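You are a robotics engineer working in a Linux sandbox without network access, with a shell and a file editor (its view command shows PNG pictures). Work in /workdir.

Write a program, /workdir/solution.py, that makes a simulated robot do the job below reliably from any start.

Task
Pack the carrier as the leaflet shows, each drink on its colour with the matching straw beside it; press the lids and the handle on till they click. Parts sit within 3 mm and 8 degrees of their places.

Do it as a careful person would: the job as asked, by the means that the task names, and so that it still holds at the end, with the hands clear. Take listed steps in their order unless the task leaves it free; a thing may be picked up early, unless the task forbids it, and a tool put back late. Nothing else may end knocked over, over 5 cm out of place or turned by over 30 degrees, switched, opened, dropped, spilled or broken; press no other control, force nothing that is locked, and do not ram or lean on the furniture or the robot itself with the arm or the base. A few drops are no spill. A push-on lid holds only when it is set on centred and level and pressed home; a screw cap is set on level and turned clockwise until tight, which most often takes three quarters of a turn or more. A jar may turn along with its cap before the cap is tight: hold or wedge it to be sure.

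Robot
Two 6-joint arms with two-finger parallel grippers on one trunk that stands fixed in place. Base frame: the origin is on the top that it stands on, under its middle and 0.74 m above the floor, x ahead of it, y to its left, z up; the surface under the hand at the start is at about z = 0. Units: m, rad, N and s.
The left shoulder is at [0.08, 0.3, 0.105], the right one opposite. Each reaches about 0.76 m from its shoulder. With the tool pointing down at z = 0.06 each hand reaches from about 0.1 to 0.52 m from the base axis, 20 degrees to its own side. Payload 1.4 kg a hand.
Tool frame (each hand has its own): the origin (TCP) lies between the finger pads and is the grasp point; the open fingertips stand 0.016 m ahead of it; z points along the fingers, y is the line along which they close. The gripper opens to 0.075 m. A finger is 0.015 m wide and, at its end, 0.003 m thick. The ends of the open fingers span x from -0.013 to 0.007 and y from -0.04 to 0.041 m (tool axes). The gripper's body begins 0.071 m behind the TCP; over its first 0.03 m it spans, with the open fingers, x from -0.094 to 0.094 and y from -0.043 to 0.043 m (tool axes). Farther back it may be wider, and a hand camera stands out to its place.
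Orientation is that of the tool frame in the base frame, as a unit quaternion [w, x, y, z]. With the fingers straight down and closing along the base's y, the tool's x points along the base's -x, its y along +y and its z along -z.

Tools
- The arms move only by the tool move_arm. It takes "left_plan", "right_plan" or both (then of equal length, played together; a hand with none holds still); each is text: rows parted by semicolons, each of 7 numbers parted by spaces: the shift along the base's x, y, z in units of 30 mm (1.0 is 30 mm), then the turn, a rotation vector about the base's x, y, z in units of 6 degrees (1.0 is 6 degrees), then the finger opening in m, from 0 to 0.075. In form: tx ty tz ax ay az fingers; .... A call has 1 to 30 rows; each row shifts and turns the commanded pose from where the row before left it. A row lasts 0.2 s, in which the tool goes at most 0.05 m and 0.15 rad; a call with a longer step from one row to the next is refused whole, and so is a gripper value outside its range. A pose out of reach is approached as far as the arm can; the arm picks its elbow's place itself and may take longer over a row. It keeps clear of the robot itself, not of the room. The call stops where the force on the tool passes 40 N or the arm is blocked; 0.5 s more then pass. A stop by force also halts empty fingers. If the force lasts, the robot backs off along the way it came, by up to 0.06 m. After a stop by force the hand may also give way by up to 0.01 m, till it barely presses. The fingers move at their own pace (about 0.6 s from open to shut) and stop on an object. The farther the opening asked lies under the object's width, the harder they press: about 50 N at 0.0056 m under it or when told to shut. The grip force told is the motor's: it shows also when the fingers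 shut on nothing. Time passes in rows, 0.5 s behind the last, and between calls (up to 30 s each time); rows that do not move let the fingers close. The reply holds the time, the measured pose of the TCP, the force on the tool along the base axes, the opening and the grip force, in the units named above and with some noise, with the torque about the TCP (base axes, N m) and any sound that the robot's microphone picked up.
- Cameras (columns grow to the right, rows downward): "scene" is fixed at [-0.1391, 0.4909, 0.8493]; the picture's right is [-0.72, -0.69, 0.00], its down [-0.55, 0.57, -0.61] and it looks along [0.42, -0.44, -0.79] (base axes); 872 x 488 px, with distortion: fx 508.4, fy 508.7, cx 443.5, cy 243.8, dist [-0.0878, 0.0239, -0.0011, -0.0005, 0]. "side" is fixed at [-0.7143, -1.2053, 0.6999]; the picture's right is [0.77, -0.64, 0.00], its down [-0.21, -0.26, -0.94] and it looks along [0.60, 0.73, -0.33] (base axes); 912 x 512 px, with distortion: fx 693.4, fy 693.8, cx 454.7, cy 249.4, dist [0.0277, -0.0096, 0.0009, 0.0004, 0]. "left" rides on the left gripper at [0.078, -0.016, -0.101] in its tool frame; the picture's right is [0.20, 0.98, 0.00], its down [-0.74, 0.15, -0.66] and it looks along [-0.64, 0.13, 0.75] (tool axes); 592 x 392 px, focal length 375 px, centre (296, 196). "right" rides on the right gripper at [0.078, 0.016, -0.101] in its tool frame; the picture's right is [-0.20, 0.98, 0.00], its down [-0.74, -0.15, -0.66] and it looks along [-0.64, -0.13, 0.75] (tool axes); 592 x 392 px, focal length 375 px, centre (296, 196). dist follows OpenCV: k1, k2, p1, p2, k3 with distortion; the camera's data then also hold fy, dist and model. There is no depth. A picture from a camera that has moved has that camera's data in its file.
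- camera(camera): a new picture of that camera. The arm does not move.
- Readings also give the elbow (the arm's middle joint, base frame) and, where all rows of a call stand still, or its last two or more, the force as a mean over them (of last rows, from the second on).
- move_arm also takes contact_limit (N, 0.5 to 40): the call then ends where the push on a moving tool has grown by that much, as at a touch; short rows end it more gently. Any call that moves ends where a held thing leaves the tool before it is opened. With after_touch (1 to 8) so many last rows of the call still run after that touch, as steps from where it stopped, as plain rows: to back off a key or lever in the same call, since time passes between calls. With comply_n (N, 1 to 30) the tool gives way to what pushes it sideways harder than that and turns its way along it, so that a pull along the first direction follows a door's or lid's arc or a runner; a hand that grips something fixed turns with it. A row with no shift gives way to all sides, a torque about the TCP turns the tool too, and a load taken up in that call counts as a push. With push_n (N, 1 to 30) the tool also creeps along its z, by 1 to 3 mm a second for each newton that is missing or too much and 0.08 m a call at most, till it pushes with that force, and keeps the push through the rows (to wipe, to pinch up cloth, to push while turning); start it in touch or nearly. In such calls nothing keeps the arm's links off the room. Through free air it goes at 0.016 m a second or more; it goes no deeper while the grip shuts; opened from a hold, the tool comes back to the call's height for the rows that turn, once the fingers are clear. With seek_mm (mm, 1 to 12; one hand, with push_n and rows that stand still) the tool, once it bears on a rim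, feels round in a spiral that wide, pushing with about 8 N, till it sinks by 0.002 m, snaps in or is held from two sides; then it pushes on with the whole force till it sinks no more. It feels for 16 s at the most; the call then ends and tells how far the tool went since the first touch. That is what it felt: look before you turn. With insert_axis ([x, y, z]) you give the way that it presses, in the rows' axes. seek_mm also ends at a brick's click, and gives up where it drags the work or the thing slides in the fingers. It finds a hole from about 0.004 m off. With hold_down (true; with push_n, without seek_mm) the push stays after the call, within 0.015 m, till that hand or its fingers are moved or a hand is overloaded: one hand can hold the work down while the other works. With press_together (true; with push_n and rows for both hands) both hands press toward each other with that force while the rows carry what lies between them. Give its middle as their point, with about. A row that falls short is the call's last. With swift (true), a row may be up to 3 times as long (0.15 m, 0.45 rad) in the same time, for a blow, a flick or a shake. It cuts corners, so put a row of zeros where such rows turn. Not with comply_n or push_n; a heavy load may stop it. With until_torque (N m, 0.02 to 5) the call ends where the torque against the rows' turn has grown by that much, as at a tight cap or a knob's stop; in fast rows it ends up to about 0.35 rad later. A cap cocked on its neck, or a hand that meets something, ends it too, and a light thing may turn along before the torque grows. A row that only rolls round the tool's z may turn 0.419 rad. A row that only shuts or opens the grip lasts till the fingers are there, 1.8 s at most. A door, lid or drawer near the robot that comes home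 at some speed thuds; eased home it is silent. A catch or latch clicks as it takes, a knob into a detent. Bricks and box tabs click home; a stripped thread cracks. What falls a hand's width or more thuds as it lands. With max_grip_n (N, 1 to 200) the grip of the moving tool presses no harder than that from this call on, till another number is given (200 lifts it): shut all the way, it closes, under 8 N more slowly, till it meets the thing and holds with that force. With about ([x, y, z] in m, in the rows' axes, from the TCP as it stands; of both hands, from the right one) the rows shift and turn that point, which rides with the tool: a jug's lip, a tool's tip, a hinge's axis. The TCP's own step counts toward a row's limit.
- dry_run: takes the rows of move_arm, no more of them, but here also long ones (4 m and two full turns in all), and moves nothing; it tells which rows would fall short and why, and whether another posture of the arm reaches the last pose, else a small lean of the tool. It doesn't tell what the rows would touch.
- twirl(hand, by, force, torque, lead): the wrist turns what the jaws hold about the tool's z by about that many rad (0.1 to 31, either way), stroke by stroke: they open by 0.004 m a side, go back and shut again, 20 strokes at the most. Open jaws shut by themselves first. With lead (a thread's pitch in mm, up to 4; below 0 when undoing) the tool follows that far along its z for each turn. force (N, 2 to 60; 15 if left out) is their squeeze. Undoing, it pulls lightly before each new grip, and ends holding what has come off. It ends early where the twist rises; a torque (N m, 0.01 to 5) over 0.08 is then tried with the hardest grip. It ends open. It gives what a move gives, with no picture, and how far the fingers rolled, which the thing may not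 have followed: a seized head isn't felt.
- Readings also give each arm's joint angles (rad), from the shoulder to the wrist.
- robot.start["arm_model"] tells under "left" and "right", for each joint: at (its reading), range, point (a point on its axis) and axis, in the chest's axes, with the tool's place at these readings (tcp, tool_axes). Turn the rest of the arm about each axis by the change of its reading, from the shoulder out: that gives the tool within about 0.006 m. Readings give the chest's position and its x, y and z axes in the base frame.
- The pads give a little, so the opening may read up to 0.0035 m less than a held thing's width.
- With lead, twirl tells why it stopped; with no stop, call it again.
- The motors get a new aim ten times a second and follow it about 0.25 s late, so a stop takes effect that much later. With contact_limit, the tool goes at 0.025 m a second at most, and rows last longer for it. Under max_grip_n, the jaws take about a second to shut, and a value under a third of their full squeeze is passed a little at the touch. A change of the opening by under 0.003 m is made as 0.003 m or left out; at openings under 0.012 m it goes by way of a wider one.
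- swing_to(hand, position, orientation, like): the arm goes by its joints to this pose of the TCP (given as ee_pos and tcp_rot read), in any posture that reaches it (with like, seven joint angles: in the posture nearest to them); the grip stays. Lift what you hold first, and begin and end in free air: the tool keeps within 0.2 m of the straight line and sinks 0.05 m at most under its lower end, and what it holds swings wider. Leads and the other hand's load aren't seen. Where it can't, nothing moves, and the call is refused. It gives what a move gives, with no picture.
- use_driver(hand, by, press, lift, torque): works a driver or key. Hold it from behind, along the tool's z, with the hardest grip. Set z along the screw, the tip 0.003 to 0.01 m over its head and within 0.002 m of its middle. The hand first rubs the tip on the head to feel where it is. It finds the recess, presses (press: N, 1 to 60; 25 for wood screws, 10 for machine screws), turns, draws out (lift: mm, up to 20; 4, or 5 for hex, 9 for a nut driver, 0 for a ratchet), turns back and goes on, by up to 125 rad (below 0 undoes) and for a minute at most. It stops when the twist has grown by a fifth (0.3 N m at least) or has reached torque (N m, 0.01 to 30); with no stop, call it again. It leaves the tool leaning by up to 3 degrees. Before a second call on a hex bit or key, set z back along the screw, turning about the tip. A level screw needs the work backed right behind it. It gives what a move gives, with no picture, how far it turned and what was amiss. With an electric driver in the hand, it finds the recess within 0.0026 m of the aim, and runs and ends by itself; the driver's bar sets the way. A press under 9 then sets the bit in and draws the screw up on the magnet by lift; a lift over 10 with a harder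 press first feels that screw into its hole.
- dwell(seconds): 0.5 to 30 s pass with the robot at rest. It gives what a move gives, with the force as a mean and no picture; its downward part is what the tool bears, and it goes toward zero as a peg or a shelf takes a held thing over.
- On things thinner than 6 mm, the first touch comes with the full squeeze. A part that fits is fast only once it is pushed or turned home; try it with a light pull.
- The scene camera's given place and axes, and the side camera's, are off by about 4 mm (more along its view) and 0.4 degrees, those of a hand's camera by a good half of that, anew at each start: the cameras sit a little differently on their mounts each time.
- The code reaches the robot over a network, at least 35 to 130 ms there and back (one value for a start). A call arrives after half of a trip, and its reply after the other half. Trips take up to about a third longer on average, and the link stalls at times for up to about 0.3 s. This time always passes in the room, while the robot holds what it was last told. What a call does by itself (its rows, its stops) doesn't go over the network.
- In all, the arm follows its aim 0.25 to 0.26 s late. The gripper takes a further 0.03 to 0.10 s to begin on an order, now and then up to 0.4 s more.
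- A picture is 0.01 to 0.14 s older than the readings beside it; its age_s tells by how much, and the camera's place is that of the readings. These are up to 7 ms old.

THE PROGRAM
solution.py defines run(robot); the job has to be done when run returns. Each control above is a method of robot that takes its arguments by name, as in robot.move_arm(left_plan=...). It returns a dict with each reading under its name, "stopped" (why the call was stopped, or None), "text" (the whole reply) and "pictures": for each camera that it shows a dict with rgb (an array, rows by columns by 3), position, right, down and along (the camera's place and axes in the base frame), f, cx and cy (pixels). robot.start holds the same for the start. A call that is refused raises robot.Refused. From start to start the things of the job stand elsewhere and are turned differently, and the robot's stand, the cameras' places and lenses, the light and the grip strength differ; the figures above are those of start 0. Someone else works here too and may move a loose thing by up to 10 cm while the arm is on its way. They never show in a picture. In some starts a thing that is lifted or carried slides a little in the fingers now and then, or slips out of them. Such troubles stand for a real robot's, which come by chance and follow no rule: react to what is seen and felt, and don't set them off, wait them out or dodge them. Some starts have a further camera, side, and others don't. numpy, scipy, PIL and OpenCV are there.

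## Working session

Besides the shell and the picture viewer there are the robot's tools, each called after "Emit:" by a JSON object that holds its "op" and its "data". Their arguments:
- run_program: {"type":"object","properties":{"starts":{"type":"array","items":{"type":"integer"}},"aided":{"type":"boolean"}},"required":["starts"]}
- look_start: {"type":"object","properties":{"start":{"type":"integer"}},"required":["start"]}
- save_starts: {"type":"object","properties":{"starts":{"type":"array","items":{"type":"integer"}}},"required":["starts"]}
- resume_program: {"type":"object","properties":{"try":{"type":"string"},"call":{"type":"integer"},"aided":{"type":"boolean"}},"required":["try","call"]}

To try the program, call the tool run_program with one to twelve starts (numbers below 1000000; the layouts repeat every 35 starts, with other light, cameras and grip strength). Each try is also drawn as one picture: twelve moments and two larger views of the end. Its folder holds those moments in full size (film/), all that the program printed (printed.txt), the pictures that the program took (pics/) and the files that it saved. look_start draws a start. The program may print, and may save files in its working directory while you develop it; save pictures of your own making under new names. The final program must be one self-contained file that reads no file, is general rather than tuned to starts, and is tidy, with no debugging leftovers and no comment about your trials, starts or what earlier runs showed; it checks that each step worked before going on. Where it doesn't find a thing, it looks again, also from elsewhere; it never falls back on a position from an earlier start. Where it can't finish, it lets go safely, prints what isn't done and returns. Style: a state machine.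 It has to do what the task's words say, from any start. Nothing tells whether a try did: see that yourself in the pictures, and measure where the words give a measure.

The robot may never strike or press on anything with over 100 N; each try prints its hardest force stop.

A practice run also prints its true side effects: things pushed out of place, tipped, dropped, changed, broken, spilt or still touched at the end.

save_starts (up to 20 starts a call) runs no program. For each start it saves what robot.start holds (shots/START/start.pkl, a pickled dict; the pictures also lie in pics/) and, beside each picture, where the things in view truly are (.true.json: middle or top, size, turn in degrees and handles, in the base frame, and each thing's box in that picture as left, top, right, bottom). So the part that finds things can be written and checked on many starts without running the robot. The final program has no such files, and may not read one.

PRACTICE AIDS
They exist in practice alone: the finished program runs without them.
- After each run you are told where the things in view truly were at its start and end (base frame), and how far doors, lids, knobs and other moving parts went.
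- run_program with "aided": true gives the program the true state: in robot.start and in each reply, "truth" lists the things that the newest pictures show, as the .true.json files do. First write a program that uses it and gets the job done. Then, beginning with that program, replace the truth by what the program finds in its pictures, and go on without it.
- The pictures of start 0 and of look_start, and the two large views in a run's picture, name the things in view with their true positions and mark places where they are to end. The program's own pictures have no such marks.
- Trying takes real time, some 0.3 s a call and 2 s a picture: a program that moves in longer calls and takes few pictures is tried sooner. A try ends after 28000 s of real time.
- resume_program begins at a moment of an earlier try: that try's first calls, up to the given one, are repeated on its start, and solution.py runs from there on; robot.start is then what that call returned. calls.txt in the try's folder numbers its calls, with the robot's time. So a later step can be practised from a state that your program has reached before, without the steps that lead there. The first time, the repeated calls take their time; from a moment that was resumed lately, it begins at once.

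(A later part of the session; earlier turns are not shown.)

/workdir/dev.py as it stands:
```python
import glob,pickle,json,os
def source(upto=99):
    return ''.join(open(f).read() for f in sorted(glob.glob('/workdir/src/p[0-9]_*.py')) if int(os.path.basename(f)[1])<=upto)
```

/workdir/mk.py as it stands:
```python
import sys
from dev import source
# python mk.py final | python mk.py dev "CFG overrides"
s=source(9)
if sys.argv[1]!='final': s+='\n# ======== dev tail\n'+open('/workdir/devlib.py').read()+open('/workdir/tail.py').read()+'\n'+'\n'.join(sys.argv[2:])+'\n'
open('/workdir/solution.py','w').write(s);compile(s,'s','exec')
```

```bash
cd /workdir && python mk.py final && wc solution.py && sed -n 1,340p solution.py
```

```text
  2018  12931 107348 solution.py
"""Pack the drinks carrier as its leaflet shows.

The hand cameras' pictures are matched against outlines of the known parts. One Kalman filter turns
the matches into the poses of all parts and a calibration of both arms. Grips and routes are planned
against that belief, and a state machine takes the parts in the leaflet's order, checking each step.
Lengths are in metres and angles in radians, except where a table says millimetres or degrees.
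"""
import contextlib
import itertools
from dataclasses import dataclass, field
from enum import Enum

import cv2
import numpy as np
from scipy.ndimage import gaussian_filter1d, maximum_filter1d
from scipy.spatial import ConvexHull, cKDTree
from scipy.spatial.transform import Rotation

MM = 0.001
DEG = np.pi / 180
X_AXIS, Y_AXIS, UP = np.eye(3)
RANDOM = np.random.default_rng(0)
norm = np.linalg.norm
inverse = np.linalg.inv


# ---------------------------------------------------------------- poses and solids

def pose(place=(0, 0, 0), turn=(0, 0, 0)):
    """4x4 poses from places and rotation vectors."""
    place, turn = np.broadcast_arrays(np.asarray(place, float), np.asarray(turn, float))
    result = np.zeros(place.shape[:-1] + (4, 4))
    result[..., :3, :3] = Rotation.from_rotvec(np.array(turn).reshape(-1, 3)).as_matrix().reshape(place.shape + (3,))
    result[..., :3, 3] = place
    result[..., 3, 3] = 1
    return result


def frame(x, y, z, place):
    """4x4 poses from three axes and a place."""
    result = np.zeros(np.shape(place)[:-1] + (4, 4))
    result[..., :3, :] = np.stack(np.broadcast_arrays(x, y, z, place), -1)
    result[..., 3, 3] = 1
    return result


def about(axis, angles):
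    return pose(turn=np.multiply.outer(angles, axis))


def step(twist):
    return pose(twist[..., :3], twist[..., 3:])


def twist_of(change):
    return np.r_[change[:3, 3], Rotation.from_matrix(change[:3, :3]).as_rotvec()]


def apply(where, points):
    return points @ np.swapaxes(where[..., :3, :3], -1, -2) + where[..., None, :3, 3]


def adjoint(where):
    """Carries a twist (shift, turn) from the frame `where` into its parent frame."""
    axes = where[:3, :3]
    return np.block([[axes, np.cross(where[:3, 3], axes.T).T], [np.zeros((3, 3)), axes]])


def step_rates(parent, twist):
    """The twists in the outer frame that the six numbers of `twist` give the pose parent @ step(twist)."""
    return np.c_[adjoint(parent)[:, :3], adjoint(parent @ pose(twist[:3], twist[3:] / 2))[:, 3:]]


def unit(vectors):
    return vectors / np.maximum(norm(vectors, axis=-1, keepdims=True), 1e-12)


def spread(shift_mm, turn_deg):
    """Covariance of a twist."""
    return np.diag(np.r_[np.broadcast_to(shift_mm, 3) * MM, np.broadcast_to(turn_deg, 3) * DEG] ** 2)


def thinned(points, spacing):
    """Indices of one point from each cell of a grid."""
    return np.sort(np.unique(np.floor(points / spacing).astype(int), axis=0, return_index=True)[1])


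class Solid:
    """A convex body: its corners, bounding planes and points spread over its skin. One with a colour is
    looked for in pictures; `look` tells how its outline shows, if not by that colour ("" for not at all)."""

    def __init__(self, corners_mm, colour=None, look=None):
        self.colour, self.look = colour, colour if look is None else look
        self.corners = np.asarray(corners_mm, float) * MM
        hull = ConvexHull(self.corners)
        faces = self.corners[hull.simplices]
        areas = norm(np.cross(faces[:, 1] - faces[:, 0], faces[:, 2] - faces[:, 0]), axis=1)
        bevels = unit(np.array([n for n in itertools.product((0, -1, 1), repeat=3) if any(n)], float))
        normals = []
        for normal in np.vstack([hull.equations[np.argsort(-areas)[:100], :3], bevels]):
            if not normals or (np.array(normals) @ normal).max() < 0.975:
                normals.append(normal)
        self.normals = np.array(normals)
        self.offsets = (self.corners @ self.normals.T).max(0)
        self.middle = (self.corners.min(0) + self.corners.max(0)) / 2
        self.radius = norm(self.corners - self.middle, axis=1).max()
        count = int(areas.sum() / (4 * MM) ** 2)
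        shares = RANDOM.dirichlet([0.5] * 3, count)[..., None]
        skin = np.vstack([self.corners, (faces[RANDOM.choice(len(faces), count, p=areas / areas.sum())] * shares).sum(1)])
        self.skin = skin[thinned(skin - self.middle, 9 * MM)]

    def gap(self, points):
        """How far the points lie outside (never more than their true distance)."""
        return (points @ self.normals.T - self.offsets).max(-1)

    def crossed(self, start, ends, grow=0.0, reach=1.0):
        """Whether the lines from start to the ends, scaled by reach, pass through the body."""
        outside = self.normals @ start - self.offsets - grow
        rate = (ends - start) @ self.normals.T
        at = -outside / np.where(np.abs(rate) < 1e-12, 1e-12, rate)
        return np.where(rate < 0, at, 0).max(1) < np.where(rate >= 0, at, reach).min(1).clip(None, reach)


def lathe(profile, colour=None, look=None, at=(0, 0)):
    """A round solid from (radius, height) pairs in mm."""
    angles = np.arange(48) * 2 * np.pi / 48
    return Solid([(at[0] + r * np.cos(a), at[1] + r * np.sin(a), z) for r, z in profile for a in angles], colour, look)


def block(low, high, rounding=0.0, colour=None, look=None):
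    """A box between two corners in mm, its edges rounded by one radius or one for each axis."""
    low, high = np.array(low, float) + rounding, np.array(high, float) - rounding
    octant = np.unique(unit(np.array([n for n in itertools.product((0, 1, 2), repeat=3) if any(n)], float)), axis=0)
    corners = [np.where(side, high + octant * rounding, low - octant * rounding) for side in itertools.product((0, 1), repeat=3)]
    return Solid(np.unique(np.vstack(corners).round(3), axis=0), colour, look)


def loop(middle, half, rounding):
    """Points and outward normals, about 3 mm apart, round a level rounded rectangle given in mm."""
    angles = np.arange(64) * 2 * np.pi / 64 + np.pi / 64
    ways = np.c_[np.cos(angles), np.sin(angles)]
    corners = np.sign(ways) * (np.array(half, float) - rounding) + ways * rounding
    corners = np.vstack([corners, corners[:1]])
    run = np.r_[0, norm(np.diff(corners, axis=0), axis=1).cumsum()]
    at = np.linspace(0, run[-1], int(run[-1] / 3), endpoint=False)
    here, ahead, behind = (np.stack([np.interp(at + d, run, c, period=run[-1]) for c in corners.T], 1) for d in (0, 0.5, -0.5))
    return (np.c_[here, 0 * at] + middle) * MM, unit(np.cross(np.c_[ahead - behind, 0 * at], UP))


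# ---------------------------------------------------------------- the arms' build

UPPER_ARM, FOREARM, FOREARM_RISE, WRIST, HAND, CRANK, SHOULDER_OUT = 0.264, 0.245, 0.06, 0.074, 0.1663, 0.044, 0.02
JOINTS = [0, 1, 3, 4, 5, 6]
JOINT_ZERO = np.array([0, 0, 0, 0, np.pi / 2, 0])
JOINT_SIGN = {"left": np.array([-1, 1, 1, 1, 1, -1]), "right": np.array([1, 1, 1, 1, -1, 1])}


def forward(q):
    """Tool poses over the arm's base, and the joints' axes and places, for joint angles of any batch shape."""
    sin, cos = np.sin(q)[..., None], np.cos(q)[..., None]
    out = cos[..., 0, :] * X_AXIS + sin[..., 0, :] * Y_AXIS
    side = np.cross(UP, out)

    def pitched(angle):
        return np.sin(angle)[..., None] * out + np.cos(angle)[..., None] * UP

    _, upper, fore, wrist = np.moveaxis(np.cumsum(q[..., :4] * [0, 1, 1, 1], -1), -1, 0)
    shoulder = SHOULDER_OUT * out
    elbow = shoulder + UPPER_ARM * pitched(upper)
    bend = elbow + FOREARM * pitched(fore) + FOREARM_RISE * pitched(fore - np.pi / 2)
    swivel = bend + WRIST * pitched(wrist)
    under = pitched(wrist + np.pi / 2)
    z = cos[..., 4, :] * pitched(wrist) + sin[..., 4, :] * side
    x = cos[..., 5, :] * under + sin[..., 5, :] * np.cross(z, under)
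    axes = np.stack([UP + 0 * out, side, side, side, -under, z], -2)
    places = np.stack([0 * out, shoulder, elbow, bend, swivel, swivel], -2)
    return frame(x, np.cross(z, x), z, swivel + HAND * z + CRANK * x), axes, places


def backward(tool):
    """Joint angles for tool poses over the arm's base; NaN where out of reach."""
    x, z = tool[..., :3, 0], tool[..., :3, 2]
    swivel = tool[..., :3, 3] - HAND * z - CRANK * x
    heading = np.arctan2(swivel[..., 1], swivel[..., 0])
    out = np.stack([np.cos(heading), np.sin(heading), 0 * heading], -1)
    wrist = np.pi / 2 + np.arctan2(-z[..., 2], (z * out).sum(-1))
    ahead = (swivel * out).sum(-1) - SHOULDER_OUT - WRIST * np.sin(wrist)
    above = swivel[..., 2] - WRIST * np.cos(wrist)
    span = np.hypot(FOREARM, FOREARM_RISE)
    folded = (ahead ** 2 + above ** 2 - UPPER_ARM ** 2 - span ** 2) / (2 * UPPER_ARM * span)
    fold = np.arccos(np.where(np.abs(folded) < 0.98, folded, np.nan))
    upper = np.arctan2(ahead, above) - np.arctan2(span * np.sin(fold), UPPER_ARM + span * np.cos(fold))
    elbow = fold + np.arctan2(FOREARM_RISE, FOREARM)
    under = np.cos(wrist)[..., None] * out - np.sin(wrist)[..., None] * UP
    swing = np.arcsin(np.clip((z * np.cross(UP, out)).sum(-1), -1, 1))
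    roll = np.arctan2((x * np.cross(z, under)).sum(-1), (x * under).sum(-1))
    return np.stack([heading, upper, elbow, wrist - upper - elbow, swing, roll], -1)


def weight_torque(q):
    """Rough torque of the arm's own weight on each joint, by which the links sag."""
    tool, axes, places = forward(q)
    loads = [(1, 1.2, places[..., 1:3, :].mean(-2)), (2, 1.0, places[..., 2:4, :].mean(-2)), (3, 0.4, places[..., 4, :]),
             (4, 0.4, places[..., 5, :]), (5, 0.7, (tool @ [0.05, 0, -0.1, 1])[..., :3])]
    return sum((np.arange(6) <= joint) * mass * 9.81 * (np.cross(UP, at[..., None, :] - places) * axes).sum(-1)
               for joint, mass, at in loads)


# ---------------------------------------------------------------- the hand and the parts (mm)

OPEN = 0.075
CAMERA_PLACE, CAMERA_ALONG = np.array([0.078, -0.0162, -0.101]), unit(np.array([-0.6427, 0.1332, 0.7544]))
FINGER_CUTS = [(14.9, 6.4, -4.2, 0, 2.8), (2.2, 7.5, -15.9, 0, 2.9), (-12.7, 6.9, -29.2, 0.8, 7.4), (-55.1, 6.8, -66.2, 3.2, 25.2),
               (-71, 7.5, -66, 3.2, 24.8)]
HEEL_CUTS = [(-24, -30, -46, 1, 12), (-49, -30, -95, 3, 24), (-71, -30, -95, 3, 25)]


def camera_mount(side):
    mirror = [1, 1 if side == "left" else -1, 1]
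    along = CAMERA_ALONG * mirror
    right = unit(np.cross(UP, along)) * -1
    return frame(right, np.cross(along, right), along, CAMERA_PLACE * mirror)


def finger(sign, cuts):
    """A piece of a finger, from cuts (z, x near, x far, y inner, y outer)."""
    return Solid([(x, sign * y, z) for z, *xs, inner, outer in cuts for x in xs for y in (inner, outer)], "grey")


def palm(side):
    """Rail, motor, the camera's strut and the camera."""
    y = -16 if side == "left" else 16
    rail = Solid([(x, side_y, z) for x, z in ((-95, -105), (-95, -69), (9, -66), (4, -105)) for side_y in (-45, 45)])
    return [rail, lathe([(33, -100), (33, -190)], at=(-44, 0)),
            block((-20, y - 8, -125), (70, y + 8, -103)), block((60, y - 16, -124), (95, y + 16, -85), 5)]


FINGERS = {sign: [finger(sign, cuts) for cuts in (FINGER_CUTS[:3], FINGER_CUTS[2:])] for sign in (-1, 1)}
HEELS = {sign: finger(sign, HEEL_CUTS) for sign in (-1, 1)}
PALMS = {side: palm(side) for side in JOINT_SIGN}

COLOURS = {"green": (1, 1), "blue": (1, -1), "yellow": (-1, -1), "pink": (-1, 1)}
FLOOR, TRAY = 7.7, 3.0
WELLS = {colour: (61 * x, 43 * y) for colour, (x, y) in COLOURS.items()}
SOCKETS = {colour: (111 * x, 66 * y) for colour, (x, y) in COLOURS.items()}
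RIMS = ([((*at, 26.7), (26.7, 26.7), 26.7) for at in WELLS.values()] + [((*at, 43), (9.1, 9.1), 9.1) for at in SOCKETS.values()]
        + [((107, 0, 22.6), (17.1, 17.1), 17.1), ((0, 0, 24.7), (14.1, 38.1), 5.5)] + [((0, y, 22.8), (9.95, 8.9), 5.2) for y in (-68, 68)])


def ring(middle, half, rounding):
    x, y, z = middle
    points = loop((x, y, 0), np.add(half, 1), rounding + 1)[0] / MM
    return Solid(np.vstack([points, points + z * UP]))


@dataclass(eq=False)
class Grip:
    """A place to hold a part (mm), the axis that the fingers close along, the width there, and how much it is disliked."""
    point: tuple
    axis: np.ndarray
    width: float
    cost: float = 0.0


@dataclass(eq=False)
class Kind:
    """A sort of part. Its frame has the origin under its middle and z up; the first solid is the one searched for."""
    name: str
    solids: list
    grips: list = field(default_factory=list)
    round: bool = True
    squeeze: float = 25.0                        # N
    max_tilt: float = 50 * DEG                   # while carried
    easy_lean: float = 35 * DEG                  # of the hand that holds it
    depth: float = 0.0                           # how far it goes down into its seat
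    droop: float = 0.0                           # how far it can slide down in the fingers and still be held
    press: float = 0.0                           # N to press it home, if it clicks
    crown: float = 0.0                           # the height of a flat top that shut fingertips can press on
    topples: bool = True                         # when it is dropped
    stand: list = field(default_factory=list)    # the sleeves it is handed out in
    rims: dict = field(default_factory=dict)     # level edges that are no part of its silhouette
    marks: dict = field(default_factory=dict)    # points of another colour

    def __post_init__(self):
        self.skin = np.vstack([solid.skin for solid in self.solids])
        self.foot = self.skin[self.skin[:, 2] < 25 * MM]
        fallen = about(Y_AXIS, 90 * DEG)
        self.fallen = pose(-apply(fallen, self.skin)[:, 2].min() * UP) @ fallen


def circles(*rings):
    """Points and outward normals of level circles, each given as (radius, height)."""
    return [np.vstack(column) for column in zip(*(loop((0, 0, z), (r, r), r) for r, z in rings))]


def drink(colour):
    solids = [lathe([(21.5, 1.1), (26.5, 76)], colour, "plain"), lathe([(26.5, 76), (27, 81.4)]), lathe([(20, 80), (23, 85)])]
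    rims = {"plain": circles((26.1, 81.4)), "richer": circles((22.2, 21.2), (24.1, 51.15)), "paler": circles((22.9, 33.6), (24.8, 62.55))}
    return Kind("drink", solids, [Grip((0, 0, 72), Y_AXIS, 52)], squeeze=30, max_tilt=12 * DEG, depth=19 * MM, droop=18 * MM, rims=rims)


def straw(colour):
    return Kind("straw", [lathe([(6, 0), (6, 150)], colour)], [Grip((0, 0, z), Y_AXIS, 12, (z - 70) / 100) for z in (70, 85, 100, 115, 135)],
                squeeze=15, depth=35.3 * MM, stand=[lathe([(9.9, 0.3), (9.9, 30.2)], "grey")])


LID = Kind("lid", [lathe([(29.6, 0), (29.6, 8.3)], "white", "grey"), lathe([(21, 8), (17.8, 22.2)], "white", "grey")],
           [Grip((0, 0, z), Y_AXIS, 39, (z - 25) / 10) for z in (26.3, 28)], easy_lean=28 * DEG, depth=6 * MM, press=32, topples=False,
           rims={"lit face": circles((17.8, 22.2), (29.7, 8.1))})
BOTTLE = Kind("bottle", [lathe([(14, 0), (14, 51), (10.5, 59)], "brown", "plain"), lathe([(9, 59.6), (9, 70.6), (7.8, 71.8)], "white", "grey")],
              [Grip((0, 0, 43), Y_AXIS, 28), Grip((0, 0, 53), Y_AXIS, 28, 0.4), Grip((0, 0, 76), Y_AXIS, 18, 1.4)], depth=15 * MM)
PACK = Kind("ice pack", [block((-11.2, -35.3, 0), (11.2, 35.3, 70), 5.5, "blue")],
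            [Grip((0, 0, z), X_AXIS, 22, (z - 58) / 20) for z in (58, 68)] + [Grip((0, 0, 45), Y_AXIS, 70.6, 4.0)], round=False, depth=17 * MM)
HANDLE = Kind("handle", [block((-9.2, -75, 125), (9.2, 75, 142.5), 5.3, "orange")]
              + [block((-7, y - 6, 0), (7, y + 6, 132), (2, 2, 0), "orange") for y in (-68, 68)],
              [Grip((0, y, 134), X_AXIS, 18, (y / 35) ** 2) for y in (0, -25, 25, -50, 50)] + [Grip((0, y, 134), UP, 17, 1 + (y / 35) ** 2) for y in (0, -30, 30)],
              round=False, squeeze=200, depth=15 * MM, press=34, crown=142.5 * MM,
              stand=[block((-11, y - 10, 0), (11, y + 10, 13)) for y in (-68, 68)])
CARRIER = Kind("carrier", [block((-129, -84, 0), (129, 84, 21.5), (11, 11, 0), "teal", "")] + [ring(*rim) for rim in RIMS], round=False,
               rims={"rim": [np.vstack(column) for column in zip(*(loop(*rim) for rim in RIMS))], "teal": loop((0, 0, 22), (128.6, 83.6), 11)},
               marks={colour: loop((*at, FLOOR), (8, 8), 8)[0] for colour, at in WELLS.items()})


# ---------------------------------------------------------------- matching outlines in a picture

# hue range in degrees, least saturation, least brightness relative to the picture's greys
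SHADES = {"teal": (165, 200, 0.22, 0.15), "green": (90, 155, 0.22, 0.25), "blue": (198, 235, 0.25, 0.3),
          "pink": (290, 340, 0.17, 0.5), "yellow": (33, 66, 0.25, 0.5), "orange": (20, 46, 0.33, 0.4), "brown": (8, 36, 0.5, 0.2)}
PROFILE_STEP = 0.5
PICTURE_NOISE, SHAPE_NOISE = spread(0.2, 0.08), spread(0.3, 0.6)


def ramp(value, edge, width):
    return np.clip((value - edge) / width + 0.5, 0, 1)


class View:
    """A hand camera's picture with its colour cast taken out."""

    def __init__(self, picture):
```

```bash
cd /workdir && sed -n 340,790p solution.py
```

```text
    def __init__(self, picture):
        rgb = np.asarray(picture["rgb"], np.float32)
        self.focal = picture["f"]
        self.centre = np.array([picture["cx"], picture["cy"]]) - 0.5
        self.size = np.array(rgb.shape[1::-1])
        pixels = cv2.blur(rgb, (5, 5))[::4, ::4].reshape(-1, 3) + 1
        tint = pixels / pixels.mean(1, keepdims=True)
        cast = np.ones(3, np.float32)
        for tolerance in (0.25, 0.12, 0.08):
            greys = (np.abs(tint / cast - 1).max(1) < tolerance) & (pixels.max(1) < 245)
            if greys.sum() > 200:
                cast = np.median(tint[greys], axis=0)
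        self.rgb = rgb / cast
        self.level = np.clip(np.percentile(pixels[greys].mean(1), 75) if greys.any() else 140, 90, 170)
        self.hue, self.saturation, value = cv2.split(cv2.cvtColor(cv2.GaussianBlur(self.rgb, (0, 0), 0.8) / 255, cv2.COLOR_RGB2HSV))
        self.brightness = value * 255 / self.level
        self.masks = {}

    def mask(self, colour):
        """How well each pixel fits a colour, from 0 to 1."""
        if colour not in self.masks:
            if colour == "grey":
                fit = 1 - ramp(self.saturation, 0.3, 0.1)
            elif colour == "smooth":
                fit = 1 - ramp(cv2.medianBlur(np.abs(self.brightness - cv2.medianBlur(self.brightness, 5)), 5), 0.016, 0.012)
            elif colour == "white":
                fit = (1 - ramp(self.saturation, 0.19, 0.08)) * ramp(self.brightness, 1.05, 0.25) * self.mask("smooth")
            elif colour == "any":       # deep shade and glare hide a colour
                fit = 0.8 * np.maximum(1 - ramp(self.brightness, 0.5, 0.2), ramp(self.brightness, 1.2, 0.2) * self.mask("smooth"))
            else:
                low, high, saturation, brightness = SHADES[colour]
                fit = (ramp(self.hue, low, 8) * (1 - ramp(self.hue, high, 8)) * ramp(self.saturation, saturation, 0.1)
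                       * ramp(self.brightness, brightness, 0.2))
            self.masks[colour] = fit.astype(np.float32)
        return self.masks[colour]

    def project(self, points):
        return points[..., :2] / np.maximum(points[..., 2:], 0.005) * self.focal + self.centre

    def shows(self, points, border=3):
        pixels = self.project(points)
        return (points[..., 2] > 0.03) & ((pixels > border) & (pixels < self.size - 1 - border)).all(-1)

    @staticmethod
    def sample(image, pixels):
        pixels = pixels.astype(np.float32)
        return cv2.remap(image, pixels[..., 0], pixels[..., 1], cv2.INTER_LINEAR, borderMode=cv2.BORDER_REPLICATE)


def hidden(points, bodies, grow=1.5 * MM, reach=1.0, eye=np.zeros(3)):
    """Which points the bodies, given as (solid, pose), hide from the eye."""
    result = np.zeros(len(points), bool)
    ways = unit(points - eye)
    for solid, where in bodies:
        middle = where[:3, :3] @ solid.middle + where[:3, 3] - eye
        near = ~result & (middle @ middle - (ways @ middle).clip(0) ** 2 < (solid.radius + abs(grow)) ** 2)
        if near.any():
            axes, origin = where[:3, :3], where[:3, 3]
            result[near] = solid.crossed((eye - origin) @ axes, (points[near] - origin) @ axes, grow, reach)
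    return result


def silhouette(view, solid, where):
    """Points about 4 pixels apart on a solid's outline, and the outward normals in the picture."""
    corners = apply(where, solid.corners)
    if corners[:, 2].min() < 0.01:
        return np.zeros((0, 3)), np.zeros((0, 2))
    pixels = view.project(corners)
    order = cv2.convexHull(pixels.astype(np.float32), returnPoints=False)[:, 0]
    order = np.r_[order, order[0]]
    sides = np.diff(pixels[order], axis=0)
    run = np.r_[0, norm(sides, axis=1).cumsum()]
    at = np.arange(2, run[-1], 4.0)
    depths = 1 / np.interp(at, run, 1 / corners[order, 2])
    rays = np.stack([np.interp(at, run, c) for c in (corners[order] / corners[order, 2:]).T], 1)
    return rays * depths[:, None], unit(sides)[np.searchsorted(run, at) - 1] @ [[0, -1], [1, 0]]


@dataclass
class Outline:
    """A part's visible edge points in the camera's frame, each with the colour inside it or another of the looks below."""
    points: np.ndarray
    normals: np.ndarray
    colours: np.ndarray


def outline(view, solids, rims, where, others):
    parts = []
    for solid in solids:
        if solid.look:
            points, normals = silhouette(view, solid, where)
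            alike = [(s, where) for s in solids if s is not solid and s.colour == solid.colour]
            unlike = [(s, where) for s in solids if s.colour != solid.colour]
            keep = ~hidden(points, alike, 0.5 * MM, 10.0) & ~hidden(points, unlike, 0.0)
            parts.append((points[keep], normals[keep], np.full(keep.sum(), solid.look)))
    for look, (points, outward) in rims.items():
        along = view.project(apply(where, points + np.cross(outward, UP) * 0.1 * MM))
        points = apply(where, points)
        turned_away = (outward @ where[:3, :3].T * unit(points)).sum(1)
        if look in ("richer", "paler"):
            keep = turned_away < -0.3
        else:
            keep = ~hidden(points, [(s, where) for s in solids], -0.8 * MM) & (points @ where[:3, 2] < -0.2 * norm(points, axis=1))
            keep &= turned_away > (0.05 if look in SHADES else -1)
        parts.append((points[keep], (unit(along - view.project(points)) @ [[0, -1], [1, 0]])[keep], np.full(keep.sum(), look)))
    points, normals, colours = (np.concatenate(column) for column in zip(*parts))
    keep = view.shows(points)
    keep[keep] = ~hidden(points[keep], others)
    return Outline(points[keep], normals[keep], colours[keep])


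def edge_profiles(view, edge, reach):
    """For each edge point, how much the picture looks like that edge at each offset along its normal."""
    offsets = np.arange(-reach - 6, reach + 6.1, PROFILE_STEP)
    line = view.project(edge.points)[:, None] + offsets[:, None] * edge.normals[:, None]
    across = edge.normals[:, None] @ [[0, 1], [-1, 0]]
    rgb = sum(view.sample(view.rgb, line + shift * across) for shift in (-1.3, 0, 1.3)) / 3
    slope = norm(gaussian_filter1d(rgb, 1.4, axis=1, order=1), axis=2) / PROFILE_STEP / view.level
    result = np.zeros_like(slope)
    for colour in np.unique(edge.colours):
        rows = edge.colours == colour
        if colour == "rim":
            crest = (-gaussian_filter1d(np.log(rgb[rows].mean(2) + 15), 2, axis=1, order=2)).clip(0)
            result[rows] = crest / (crest + 0.015) * maximum_filter1d(view.sample(view.mask("teal"), line[rows]), 15, axis=1)
        elif colour == "plain":
            result[rows] = slope[rows] / (slope[rows] + 0.05)
        elif colour in ("richer", "paler"):
            chroma = np.ptp(rgb[rows], axis=2) / (rgb[rows].max(2) + 15)
            change = (gaussian_filter1d(chroma, 1.6, axis=1, order=1) * (1 if colour == "richer" else -1)).clip(0) / PROFILE_STEP
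            result[rows] = change / (change + 0.04)
        elif colour == "lit face":
            fall = (-gaussian_filter1d(rgb[rows].mean(2), 1.4, axis=1, order=1)).clip(0) / PROFILE_STEP / view.level
            result[rows] = fall / (fall + 0.05) * ramp(np.roll(rgb[rows].max(2), 4, 1) / view.level, 0.85, 0.3)
        else:
            fit = view.sample(view.mask(colour), line[rows])
            inside = np.roll(maximum_filter1d(np.maximum(fit, view.sample(view.mask("any"), line[rows])), 7, axis=1), 7, 1)
            outside = np.roll(fit, -6, 1)
            weight = inside * (1 - (0 if colour == "grey" else 0.75) * outside)
            result[rows] = slope[rows] / (slope[rows] + 0.12) * gaussian_filter1d(maximum_filter1d(weight, 7, axis=1), 1, axis=1)
    result[~((line > 1) & (line < view.size - 2)).all(-1)] = 0
    return result[:, 12:-12]


def edge_rates(view, edge, where):
    """How many pixels each edge point moves along its normal for a twist of the part in its own frame."""
    points, normals = edge.points, edge.normals
    shift = np.c_[normals, -(normals * points[:, :2]).sum(1) / points[:, 2]] * view.focal / points[:, 2:]
    return np.c_[shift @ where[:3, :3], np.cross(points - where[:3, 3], shift) @ where[:3, :3]]


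def peaks(profiles, expected, window):
    """Offset and strength of the best edge near each expected offset."""
    reach = (profiles.shape[1] - 1) / 2 * PROFILE_STEP
    offsets = np.arange(profiles.shape[1]) * PROFILE_STEP - reach
    middle = profiles[:, 1:-1]
    tops = middle * (middle >= profiles[:, :-2]) * (middle > profiles[:, 2:])
    score = tops * np.exp(-0.5 * ((offsets[1:-1] - expected[:, None]) / window) ** 2)
    rows, best = np.arange(len(profiles)), score.argmax(1) + 1
    before, top, after = (profiles[rows, best + k] for k in (-1, 0, 1))
    shift = (0.5 * (before - after) / np.minimum(before - 2 * top + after, -1e-6)).clip(-0.5, 0.5)
    return offsets[best] + shift * PROFILE_STEP, tops[rows, best - 1]


def best_guess(profiles, rates, start):
    """Annealed random search for the deviation, in standard deviations, that puts most points on edges."""
    rows = np.arange(0, len(rates), len(rates) // 200 + 1)
    middle = profiles[:, 1:-1]
    tops = (middle * (middle >= profiles[:, :-2]) * (middle > profiles[:, 2:]))[rows]
    typical = norm(rates[rows], axis=1).mean()
    guesses = start[None] * 0
    for scale in (1.2, 0.5, 0.25, 0.12, 0.06):
        guesses = np.vstack([guesses, guesses[RANDOM.integers(len(guesses), size=900)] + scale * RANDOM.normal(size=(900, 6))])
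        blur = max(0.8, 0.15 * scale * typical) / PROFILE_STEP
        table = gaussian_filter1d(maximum_filter1d(tops, int(blur) * 2 + 1, axis=1), blur, axis=1)
        columns = np.rint((guesses - start) @ rates[rows].T / PROFILE_STEP + (tops.shape[1] - 1) / 2).astype(int)
        hits = table[np.arange(len(rows)), columns.clip(0, tops.shape[1] - 1)] * ((columns >= 0) & (columns < tops.shape[1]))
        score = hits.mean(1) * min(len(rates), 80) - 0.5 * (guesses ** 2).sum(1)
        guesses = guesses[np.argsort(-score)[:25]]
    return guesses[0]


@dataclass
class Match:
    """A part's pose in the camera's frame, and what the edges alone say about a twist from that pose."""
    where: np.ndarray
    information: np.ndarray
    pull: np.ndarray
    count: int
    support: float

    @property
    def merit(self):
        """How many more points lie on edges than would in clutter."""
        return self.count * (self.support - 0.6)


def match(view, solids, rims, expected, covariance, others, rough=False):
    """Fits a part's outline to the picture, starting from its expected pose. None if too little shows.
    A rough outline is trusted less, above all for its distance."""
    values, vectors = np.linalg.eigh(covariance)
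    root = vectors * np.sqrt(values.clip(0))
    deviation = np.zeros(6)
    for stage in range(4):
        where = expected @ step(root @ deviation)
        edge = outline(view, solids, rims, where, others)
        if len(edge.points) < 20:
            return None
        rates = edge_rates(view, edge, where)
        scaled = rates @ root
        unsure = np.percentile(norm(scaled, axis=1), 80)
        reach = int(np.clip((3 * unsure + 3, unsure + 3, 4, 4)[stage], 4, 60))
        profiles = edge_profiles(view, edge, reach)
        start = deviation
        if stage == 0 and unsure > 1:
            deviation = best_guess(profiles, scaled, start)
        design = np.c_[scaled, 0.35 * (edge.colours != "rim")]
        estimate = np.r_[deviation, 0]
        for window in ((5, 3), (4, 2.5), (2, 1.5), (1.5, 1.2))[stage]:
            offsets, strengths = peaks(profiles, design @ estimate - scaled @ start, window)
            for _ in range(3):
                misses = offsets - design @ estimate + scaled @ start
                weights = ramp(strengths, 0.3, 0.3) / (1 + (misses / (0.6 * window)) ** 2) ** 2
                weights /= max(0.36, 0.008 * weights.sum())
                normal = design.T @ (design * weights[:, None])
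                estimate = np.linalg.solve(normal + np.eye(7), design.T @ (weights * (offsets + scaled @ start)))
        deviation = estimate[:6]
    design = np.c_[rates, design[:, 6]]
    normal, pull = design.T @ (design * weights[:, None]), design.T @ (weights * offsets)
    share = normal[:6, 6] / (normal[6, 6] + 1)
    information, pull = normal[:6, :6] - np.outer(share, normal[6, :6]), pull[:6] - share * pull[6]
    middle = edge.points.mean(0)
    sight_line = np.r_[middle @ where[:3, :3], 0, 0, 0]
    to_part = adjoint(pose(apply(inverse(where), middle[None])[0]))
    noise = to_part @ (PICTURE_NOISE + rough * SHAPE_NOISE) @ to_part.T + rough * 0.012 ** 2 * np.outer(sight_line, sight_line)
    soften = inverse(np.eye(6) + information @ noise)
    return Match(where, soften @ information, soften @ pull, len(offsets), float(np.mean((strengths > 0.3) & (np.abs(misses) < 1.5))))


def convincing(view, kind, found, others):
    """Whether a match is good enough for a part whose place is in doubt: edges nearly all round, and its colours inside."""
    fits = []
    for solid in kind.solids:
        if solid.colour:
            points = apply(found.where, solid.middle + 0.8 * (solid.skin - solid.middle))
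            points = points[view.shows(points)]
            points = points[~hidden(points, others)]
            if len(points):
                fits += list(view.sample(view.mask(solid.colour), view.project(points)[None])[0])
    return found.support > 0.8 and (sum(fits) + 1.5) / (len(fits) + 3) > 0.3


def colour_score(view, kind, poses, taken):
    """For poses in the camera's frame: how far the part's colours fill its outline, and stop at it."""
    def read(colour, points):
        pixels = view.project(points)
        known = view.shows(points) & (view.sample(taken, pixels) < 0.5)
        return np.where(known, view.sample(view.mask(colour), pixels), 0.25)

    inside, outside = [], []
    for solid in kind.solids:
        if solid.colour:
            skin = solid.skin[RANDOM.permutation(len(solid.skin))[:40]]
            inside.append(read(solid.colour, apply(poses, solid.middle + 0.8 * (skin - solid.middle))).mean(1))
            outward = solid.normals[(skin @ solid.normals.T - solid.offsets).argmax(1)]
            halo = apply(poses, skin + 7 * MM * outward)
            sideways = np.abs((unit(halo) * (outward @ poses[:, :3, :3].swapaxes(1, 2))).sum(-1)) < 0.45
            outside.append((read(solid.colour, halo) * sideways).sum(1) / (sideways.sum(1) + 1))
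    inside += [read(colour, apply(poses, points)).mean(1) for colour, points in kind.marks.items()]
    return np.mean(inside, 0) - 0.6 * outside[0]


def likely_poses(view, camera, kind, rest, taken):
    """The few poses on the table, all resting in the way given, that the part's colours suggest."""
    anchor, upright = kind.solids[0], rest[2, 2] > 0.9
    rows, columns = np.nonzero((view.mask(anchor.colour) * (1 - taken))[::4, ::4] > 0.5)
    rays = np.c_[(np.c_[columns, rows] * 4 - view.centre) / view.focal, np.ones(len(rows))] @ camera[:3, :3].T
    rays = rays[unit(rays)[:, 2] < -0.15]
    middle = apply(rest, anchor.middle[None])[0]
    places = camera[:3, 3] + rays * (middle[2] - camera[2, 3]) / rays[:, 2:]
    places = places[(places[:, 0] > 0.03) & (places[:, 0] < 0.56) & (np.abs(places[:, 1]) < 0.85)] * [1, 1, 0]
    spins = np.zeros(1) if kind.round and upright else np.arange(0, 180 if upright and not kind.marks else 360, 8) * DEG
    places = places[thinned(places, (3 if len(spins) == 1 else 9 if kind.marks else 6) * MM)]
    poses = (pose(places)[:, None] @ about(UP, spins) @ pose(-middle * [1, 1, 0]) @ rest).reshape(-1, 4, 4)
    if not len(poses):
        return []
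    scores = np.concatenate([colour_score(view, kind, inverse(camera) @ poses[k:k + 5000], taken) for k in range(0, len(poses), 5000)])
    best = []
    while len(best) < 4 and scores.max() > 0.3:
        best.append(poses[scores.argmax()])
        scores[norm(apply(poses, anchor.corners[::16]) - apply(best[-1], anchor.corners[::16]), axis=2).max(1) < 0.025] = 0
    return best


# ---------------------------------------------------------------- driving an arm

STIFFNESS = np.array([80, 80, 80, 10, 10, 10])
FRICTION_LAG = np.array([0.005, 0.006, 0.004, 0.011, 0.010, 0.008])
LOAD_LAG = np.array([0, 0.002, 0.002, 0, 0, 0])      # more for each N m that a joint bears
LEAST_SLIP = np.array([0.003, 0.004, 0.007, 0.005, 0.003, 0.004])
STEADY_LEAD = np.array([np.inf] * 4 + [0.006, 0.005])      # under which a joint stays stuck while others move
ROW_TIME, ROW_SHIFT, ROW_TURN = 0.2, 0.03, 6 * DEG


def friction_lag(q):
    return FRICTION_LAG + LOAD_LAG * np.abs(weight_torque(q))


class Blocked(Exception):
    """A move was stopped or refused."""


class FellShort(Blocked):
    """The robot went only part of the way, to keep clear of itself or within its reach."""


class Arm:
    """One arm, steered in the joint angles that it reads. Friction keeps each joint behind its aim, so the aim
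    leads the goal by that lag in the direction of travel, plus a bias that is learnt as the arm moves."""

    def __init__(self, robot, side):
        self.robot, self.side = robot, side
        model = robot.start["arm_model"][side]
        self.base = np.multiply(model["point"][0], [1, 1, 0]) + robot.start["chest position"]
        self.limits = np.sort((np.array(model["range"])[JOINTS].T - JOINT_ZERO) * JOINT_SIGN[side], axis=0)
        self.mount = camera_mount(side)
        self.bias = -LOAD_LAG
        self.jaws, self.heard = OPEN, ""
        self.gripped = 0.0      # the least width of a held part
        self.read(robot.start)
        self.aim = self.q.copy()

    def read(self, reply):
        self.reply = reply
        self.q = (np.array(reply[f"{self.side}_joint angles"])[JOINTS] - JOINT_ZERO) * JOINT_SIGN[self.side]
        tool, axes, places = forward(self.q)
        levers = np.cross(axes, tool[:3, 3] - places).T
        miss = reply[f"{self.side}_ee_pos"] - self.base - tool[:3, 3]
        self.q += levers.T @ np.linalg.solve(levers @ levers.T + 0.01 * np.eye(3), miss)
        self.opening = reply[f"{self.side}_opening"]

    def shoot(self):
        picture = self.robot.camera(camera=self.side)["pictures"][self.side]
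        camera = frame(picture["right"], picture["down"], picture["along"], picture["position"] - self.base)
        q = backward(camera @ inverse(self.mount))
        if np.isfinite(q).all():
            self.q = q
        return picture

    def send(self, aims, **options):
        """Plays joint aims, one to a row unless that would be too long a step."""
        knots = np.vstack([self.aim, np.clip(aims, self.limits[0] + 0.004, self.limits[1] - 0.004)])
        tools = forward(knots)[0]
        sizes = np.maximum(norm(np.diff(tools[:, :3, 3], axis=0), axis=1) / 0.045, norm(np.diff(tools[:, :3, :3], axis=0), axis=(1, 2)) / 0.19)
        aims = np.vstack([np.linspace(a, b, int(size) + 2)[1:] for a, b, size in zip(knots, knots[1:], sizes)])
        for first in range(0, len(aims), 30):
            batch = aims[first:first + 30]
            tools = forward(np.vstack([self.aim, batch]))[0]
            shifts = np.diff(tools[:, :3, 3], axis=0) / ROW_SHIFT
            turns = Rotation.from_matrix(tools[1:, :3, :3] @ tools[:-1, :3, :3].swapaxes(1, 2)).as_rotvec() / ROW_TURN
            rows = ";".join(" ".join(f"{number:.5f}" for number in (*row, self.jaws)) for row in np.c_[shifts, turns])
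            try:
                reply = self.robot.move_arm(**{f"{self.side}_plan": rows}, **options)
            except self.robot.Refused as refusal:
                raise Blocked(f"the {self.side} arm refused a move: {refusal}") from None
            self.read(reply)
            self.heard += reply["text"]
            self.aim = self.q.copy() if reply["stopped"] else batch[-1]
            if self.opening < self.gripped - 6 * MM:
                self.gripped = 0.0
                raise Blocked("the part has left the fingers")
            if reply["stopped"]:
                raise Blocked(f"the {self.side} arm {reply['stopped']}")
            if "out of reach" in reply["text"]:
                self.aim_here()
                raise FellShort(f"the {self.side} arm fell short")

    def aim_here(self):
        """Rows are steps from the last aim. Where that is in doubt, this makes the arm's own pose its aim."""
        position, orientation, like = (self.reply[f"{self.side}_{name}"] for name in ("ee_pos", "tcp_rot", "joint angles"))
        self.aim = self.q.copy()
        with contextlib.suppress(self.robot.Refused):
            self.read(self.robot.swing_to(hand=self.side, position=list(position), orientation=list(orientation), like=list(like)))

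    def follow(self, path, speed, rest=1):
        """Goes along a path of joint angles, starting and ending gently."""
        knots = np.vstack([self.q, path])
        fine = np.vstack([np.linspace(a, b, 12, endpoint=False) for a, b in zip(knots, knots[1:])] + [knots[-1]])
        tools = forward(fine)[0]
        lengths = np.max([norm(np.diff(tools[:, :3, 3], axis=0), axis=1), 0.2 * norm(np.diff(tools[:, :3, :3], axis=0), axis=(1, 2)),
                          0.25 * np.abs(np.diff(fine, axis=0)).max(1)], axis=0)
        run = np.r_[0, (lengths + 1e-9).cumsum()]
        count = int(run[-1] / (speed * ROW_TIME)) + 1
        pace = np.convolve(np.ones(count), [1, 1, 1] if count > 2 else [1])
        goals = np.stack([np.interp(pace.cumsum() / pace.sum() * run[-1], run, joint) for joint in fine.T], 1)
        aims, last, lead = [], self.q, self.bias + (self.aim - self.q - self.bias).clip(-STEADY_LEAD, STEADY_LEAD)
        for goal, lag in zip(goals, friction_lag(goals)):
            moving = np.abs(goal - last) > 0.002
            lead = np.where(moving, self.bias + lag * np.sign(goal - last), lead)
            last = np.where(moving, goal, last)
            aims.append(last + lead)
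        self.send(np.array(aims + aims[-1:] * rest))

    def creep(self, change):
        """Turns the joints with a non-zero change by about that much, and learns from how far they went."""
        goal, way = self.q + change, np.sign(change)
        lag = friction_lag(goal) * way
        aim = goal + self.bias + lag
        aim = np.where((aim - self.aim) * way > LEAST_SLIP, aim, self.aim + LEAST_SLIP * way)
        self.send(aim[None])
        slipped = (self.q - goal + change) * way > 0.002
        self.bias += 0.3 * slipped * (aim - self.q - lag - self.bias).clip(-0.012, 0.012)

    def relax(self):
        """Takes the strain off the joints where they are."""
        with contextlib.suppress(FellShort):
            self.send(np.linspace(self.aim, self.q + self.bias, int(np.abs(self.aim - self.q).max() / 0.02) + 2)[1:])

    def set_jaws(self, opening, force=200):
        self.jaws, self.gripped = float(np.clip(opening, 0, OPEN)), 0.0
        with contextlib.suppress(FellShort):
            self.send(self.aim[None], max_grip_n=force)


# ---------------------------------------------------------------- what the robot believes

# For each arm the filter holds five groups of six numbers, given here as (mean, standard deviation).
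OFFSET, SAG, WOBBLE, BASE, MOUNT = (np.arange(6) + 6 * k for k in range(5))
ARM_PRIOR = np.hstack([[np.zeros(6), [15, 12, 15, 45, 35, 40]],                  # joint offsets, mrad
                       [[0, 0.7, 0, 5, 8.5, -4], [0, 0.4, 1.2, 2, 2, 3]],        # sag, mrad per N m
                       [np.zeros(6), [0.8, 0.8, 0.8, 1.5, 1.5, 1.5]],            # joint errors that change with posture, mrad
                       [[6, 0, -3, 0, -15, 0], [8, 4, 4, 10, 8, 0]],             # the arm's base, mm and mrad
                       [np.zeros(6), [1.2, 1.2, 3.2, 4, 4, 4]]]) / 1000          # the camera's mount, mm and mrad
BACKLASH = np.array([-3.5, -0.9, 0, -0.5, -1, -1.3]) / 1000
FLAT_DEPTH = 3 * MM
LINK_RADII = np.array([0.05] * 3 + [0.042] * 7 + [0.036] * 8 + [0.04] * 4)


@dataclass(eq=False)
class Seat:
    """A place for a part: its pose in a host (None for the table), and how far the part goes down into it."""
    host: object
    local: np.ndarray
    depth: float


@dataclass(eq=False)
class Thing:
    """A part. Its pose `local` is given in its parent: the table (None), an arm's tool or another part."""
    name: str
    kind: Kind
    slot: np.ndarray = None
```

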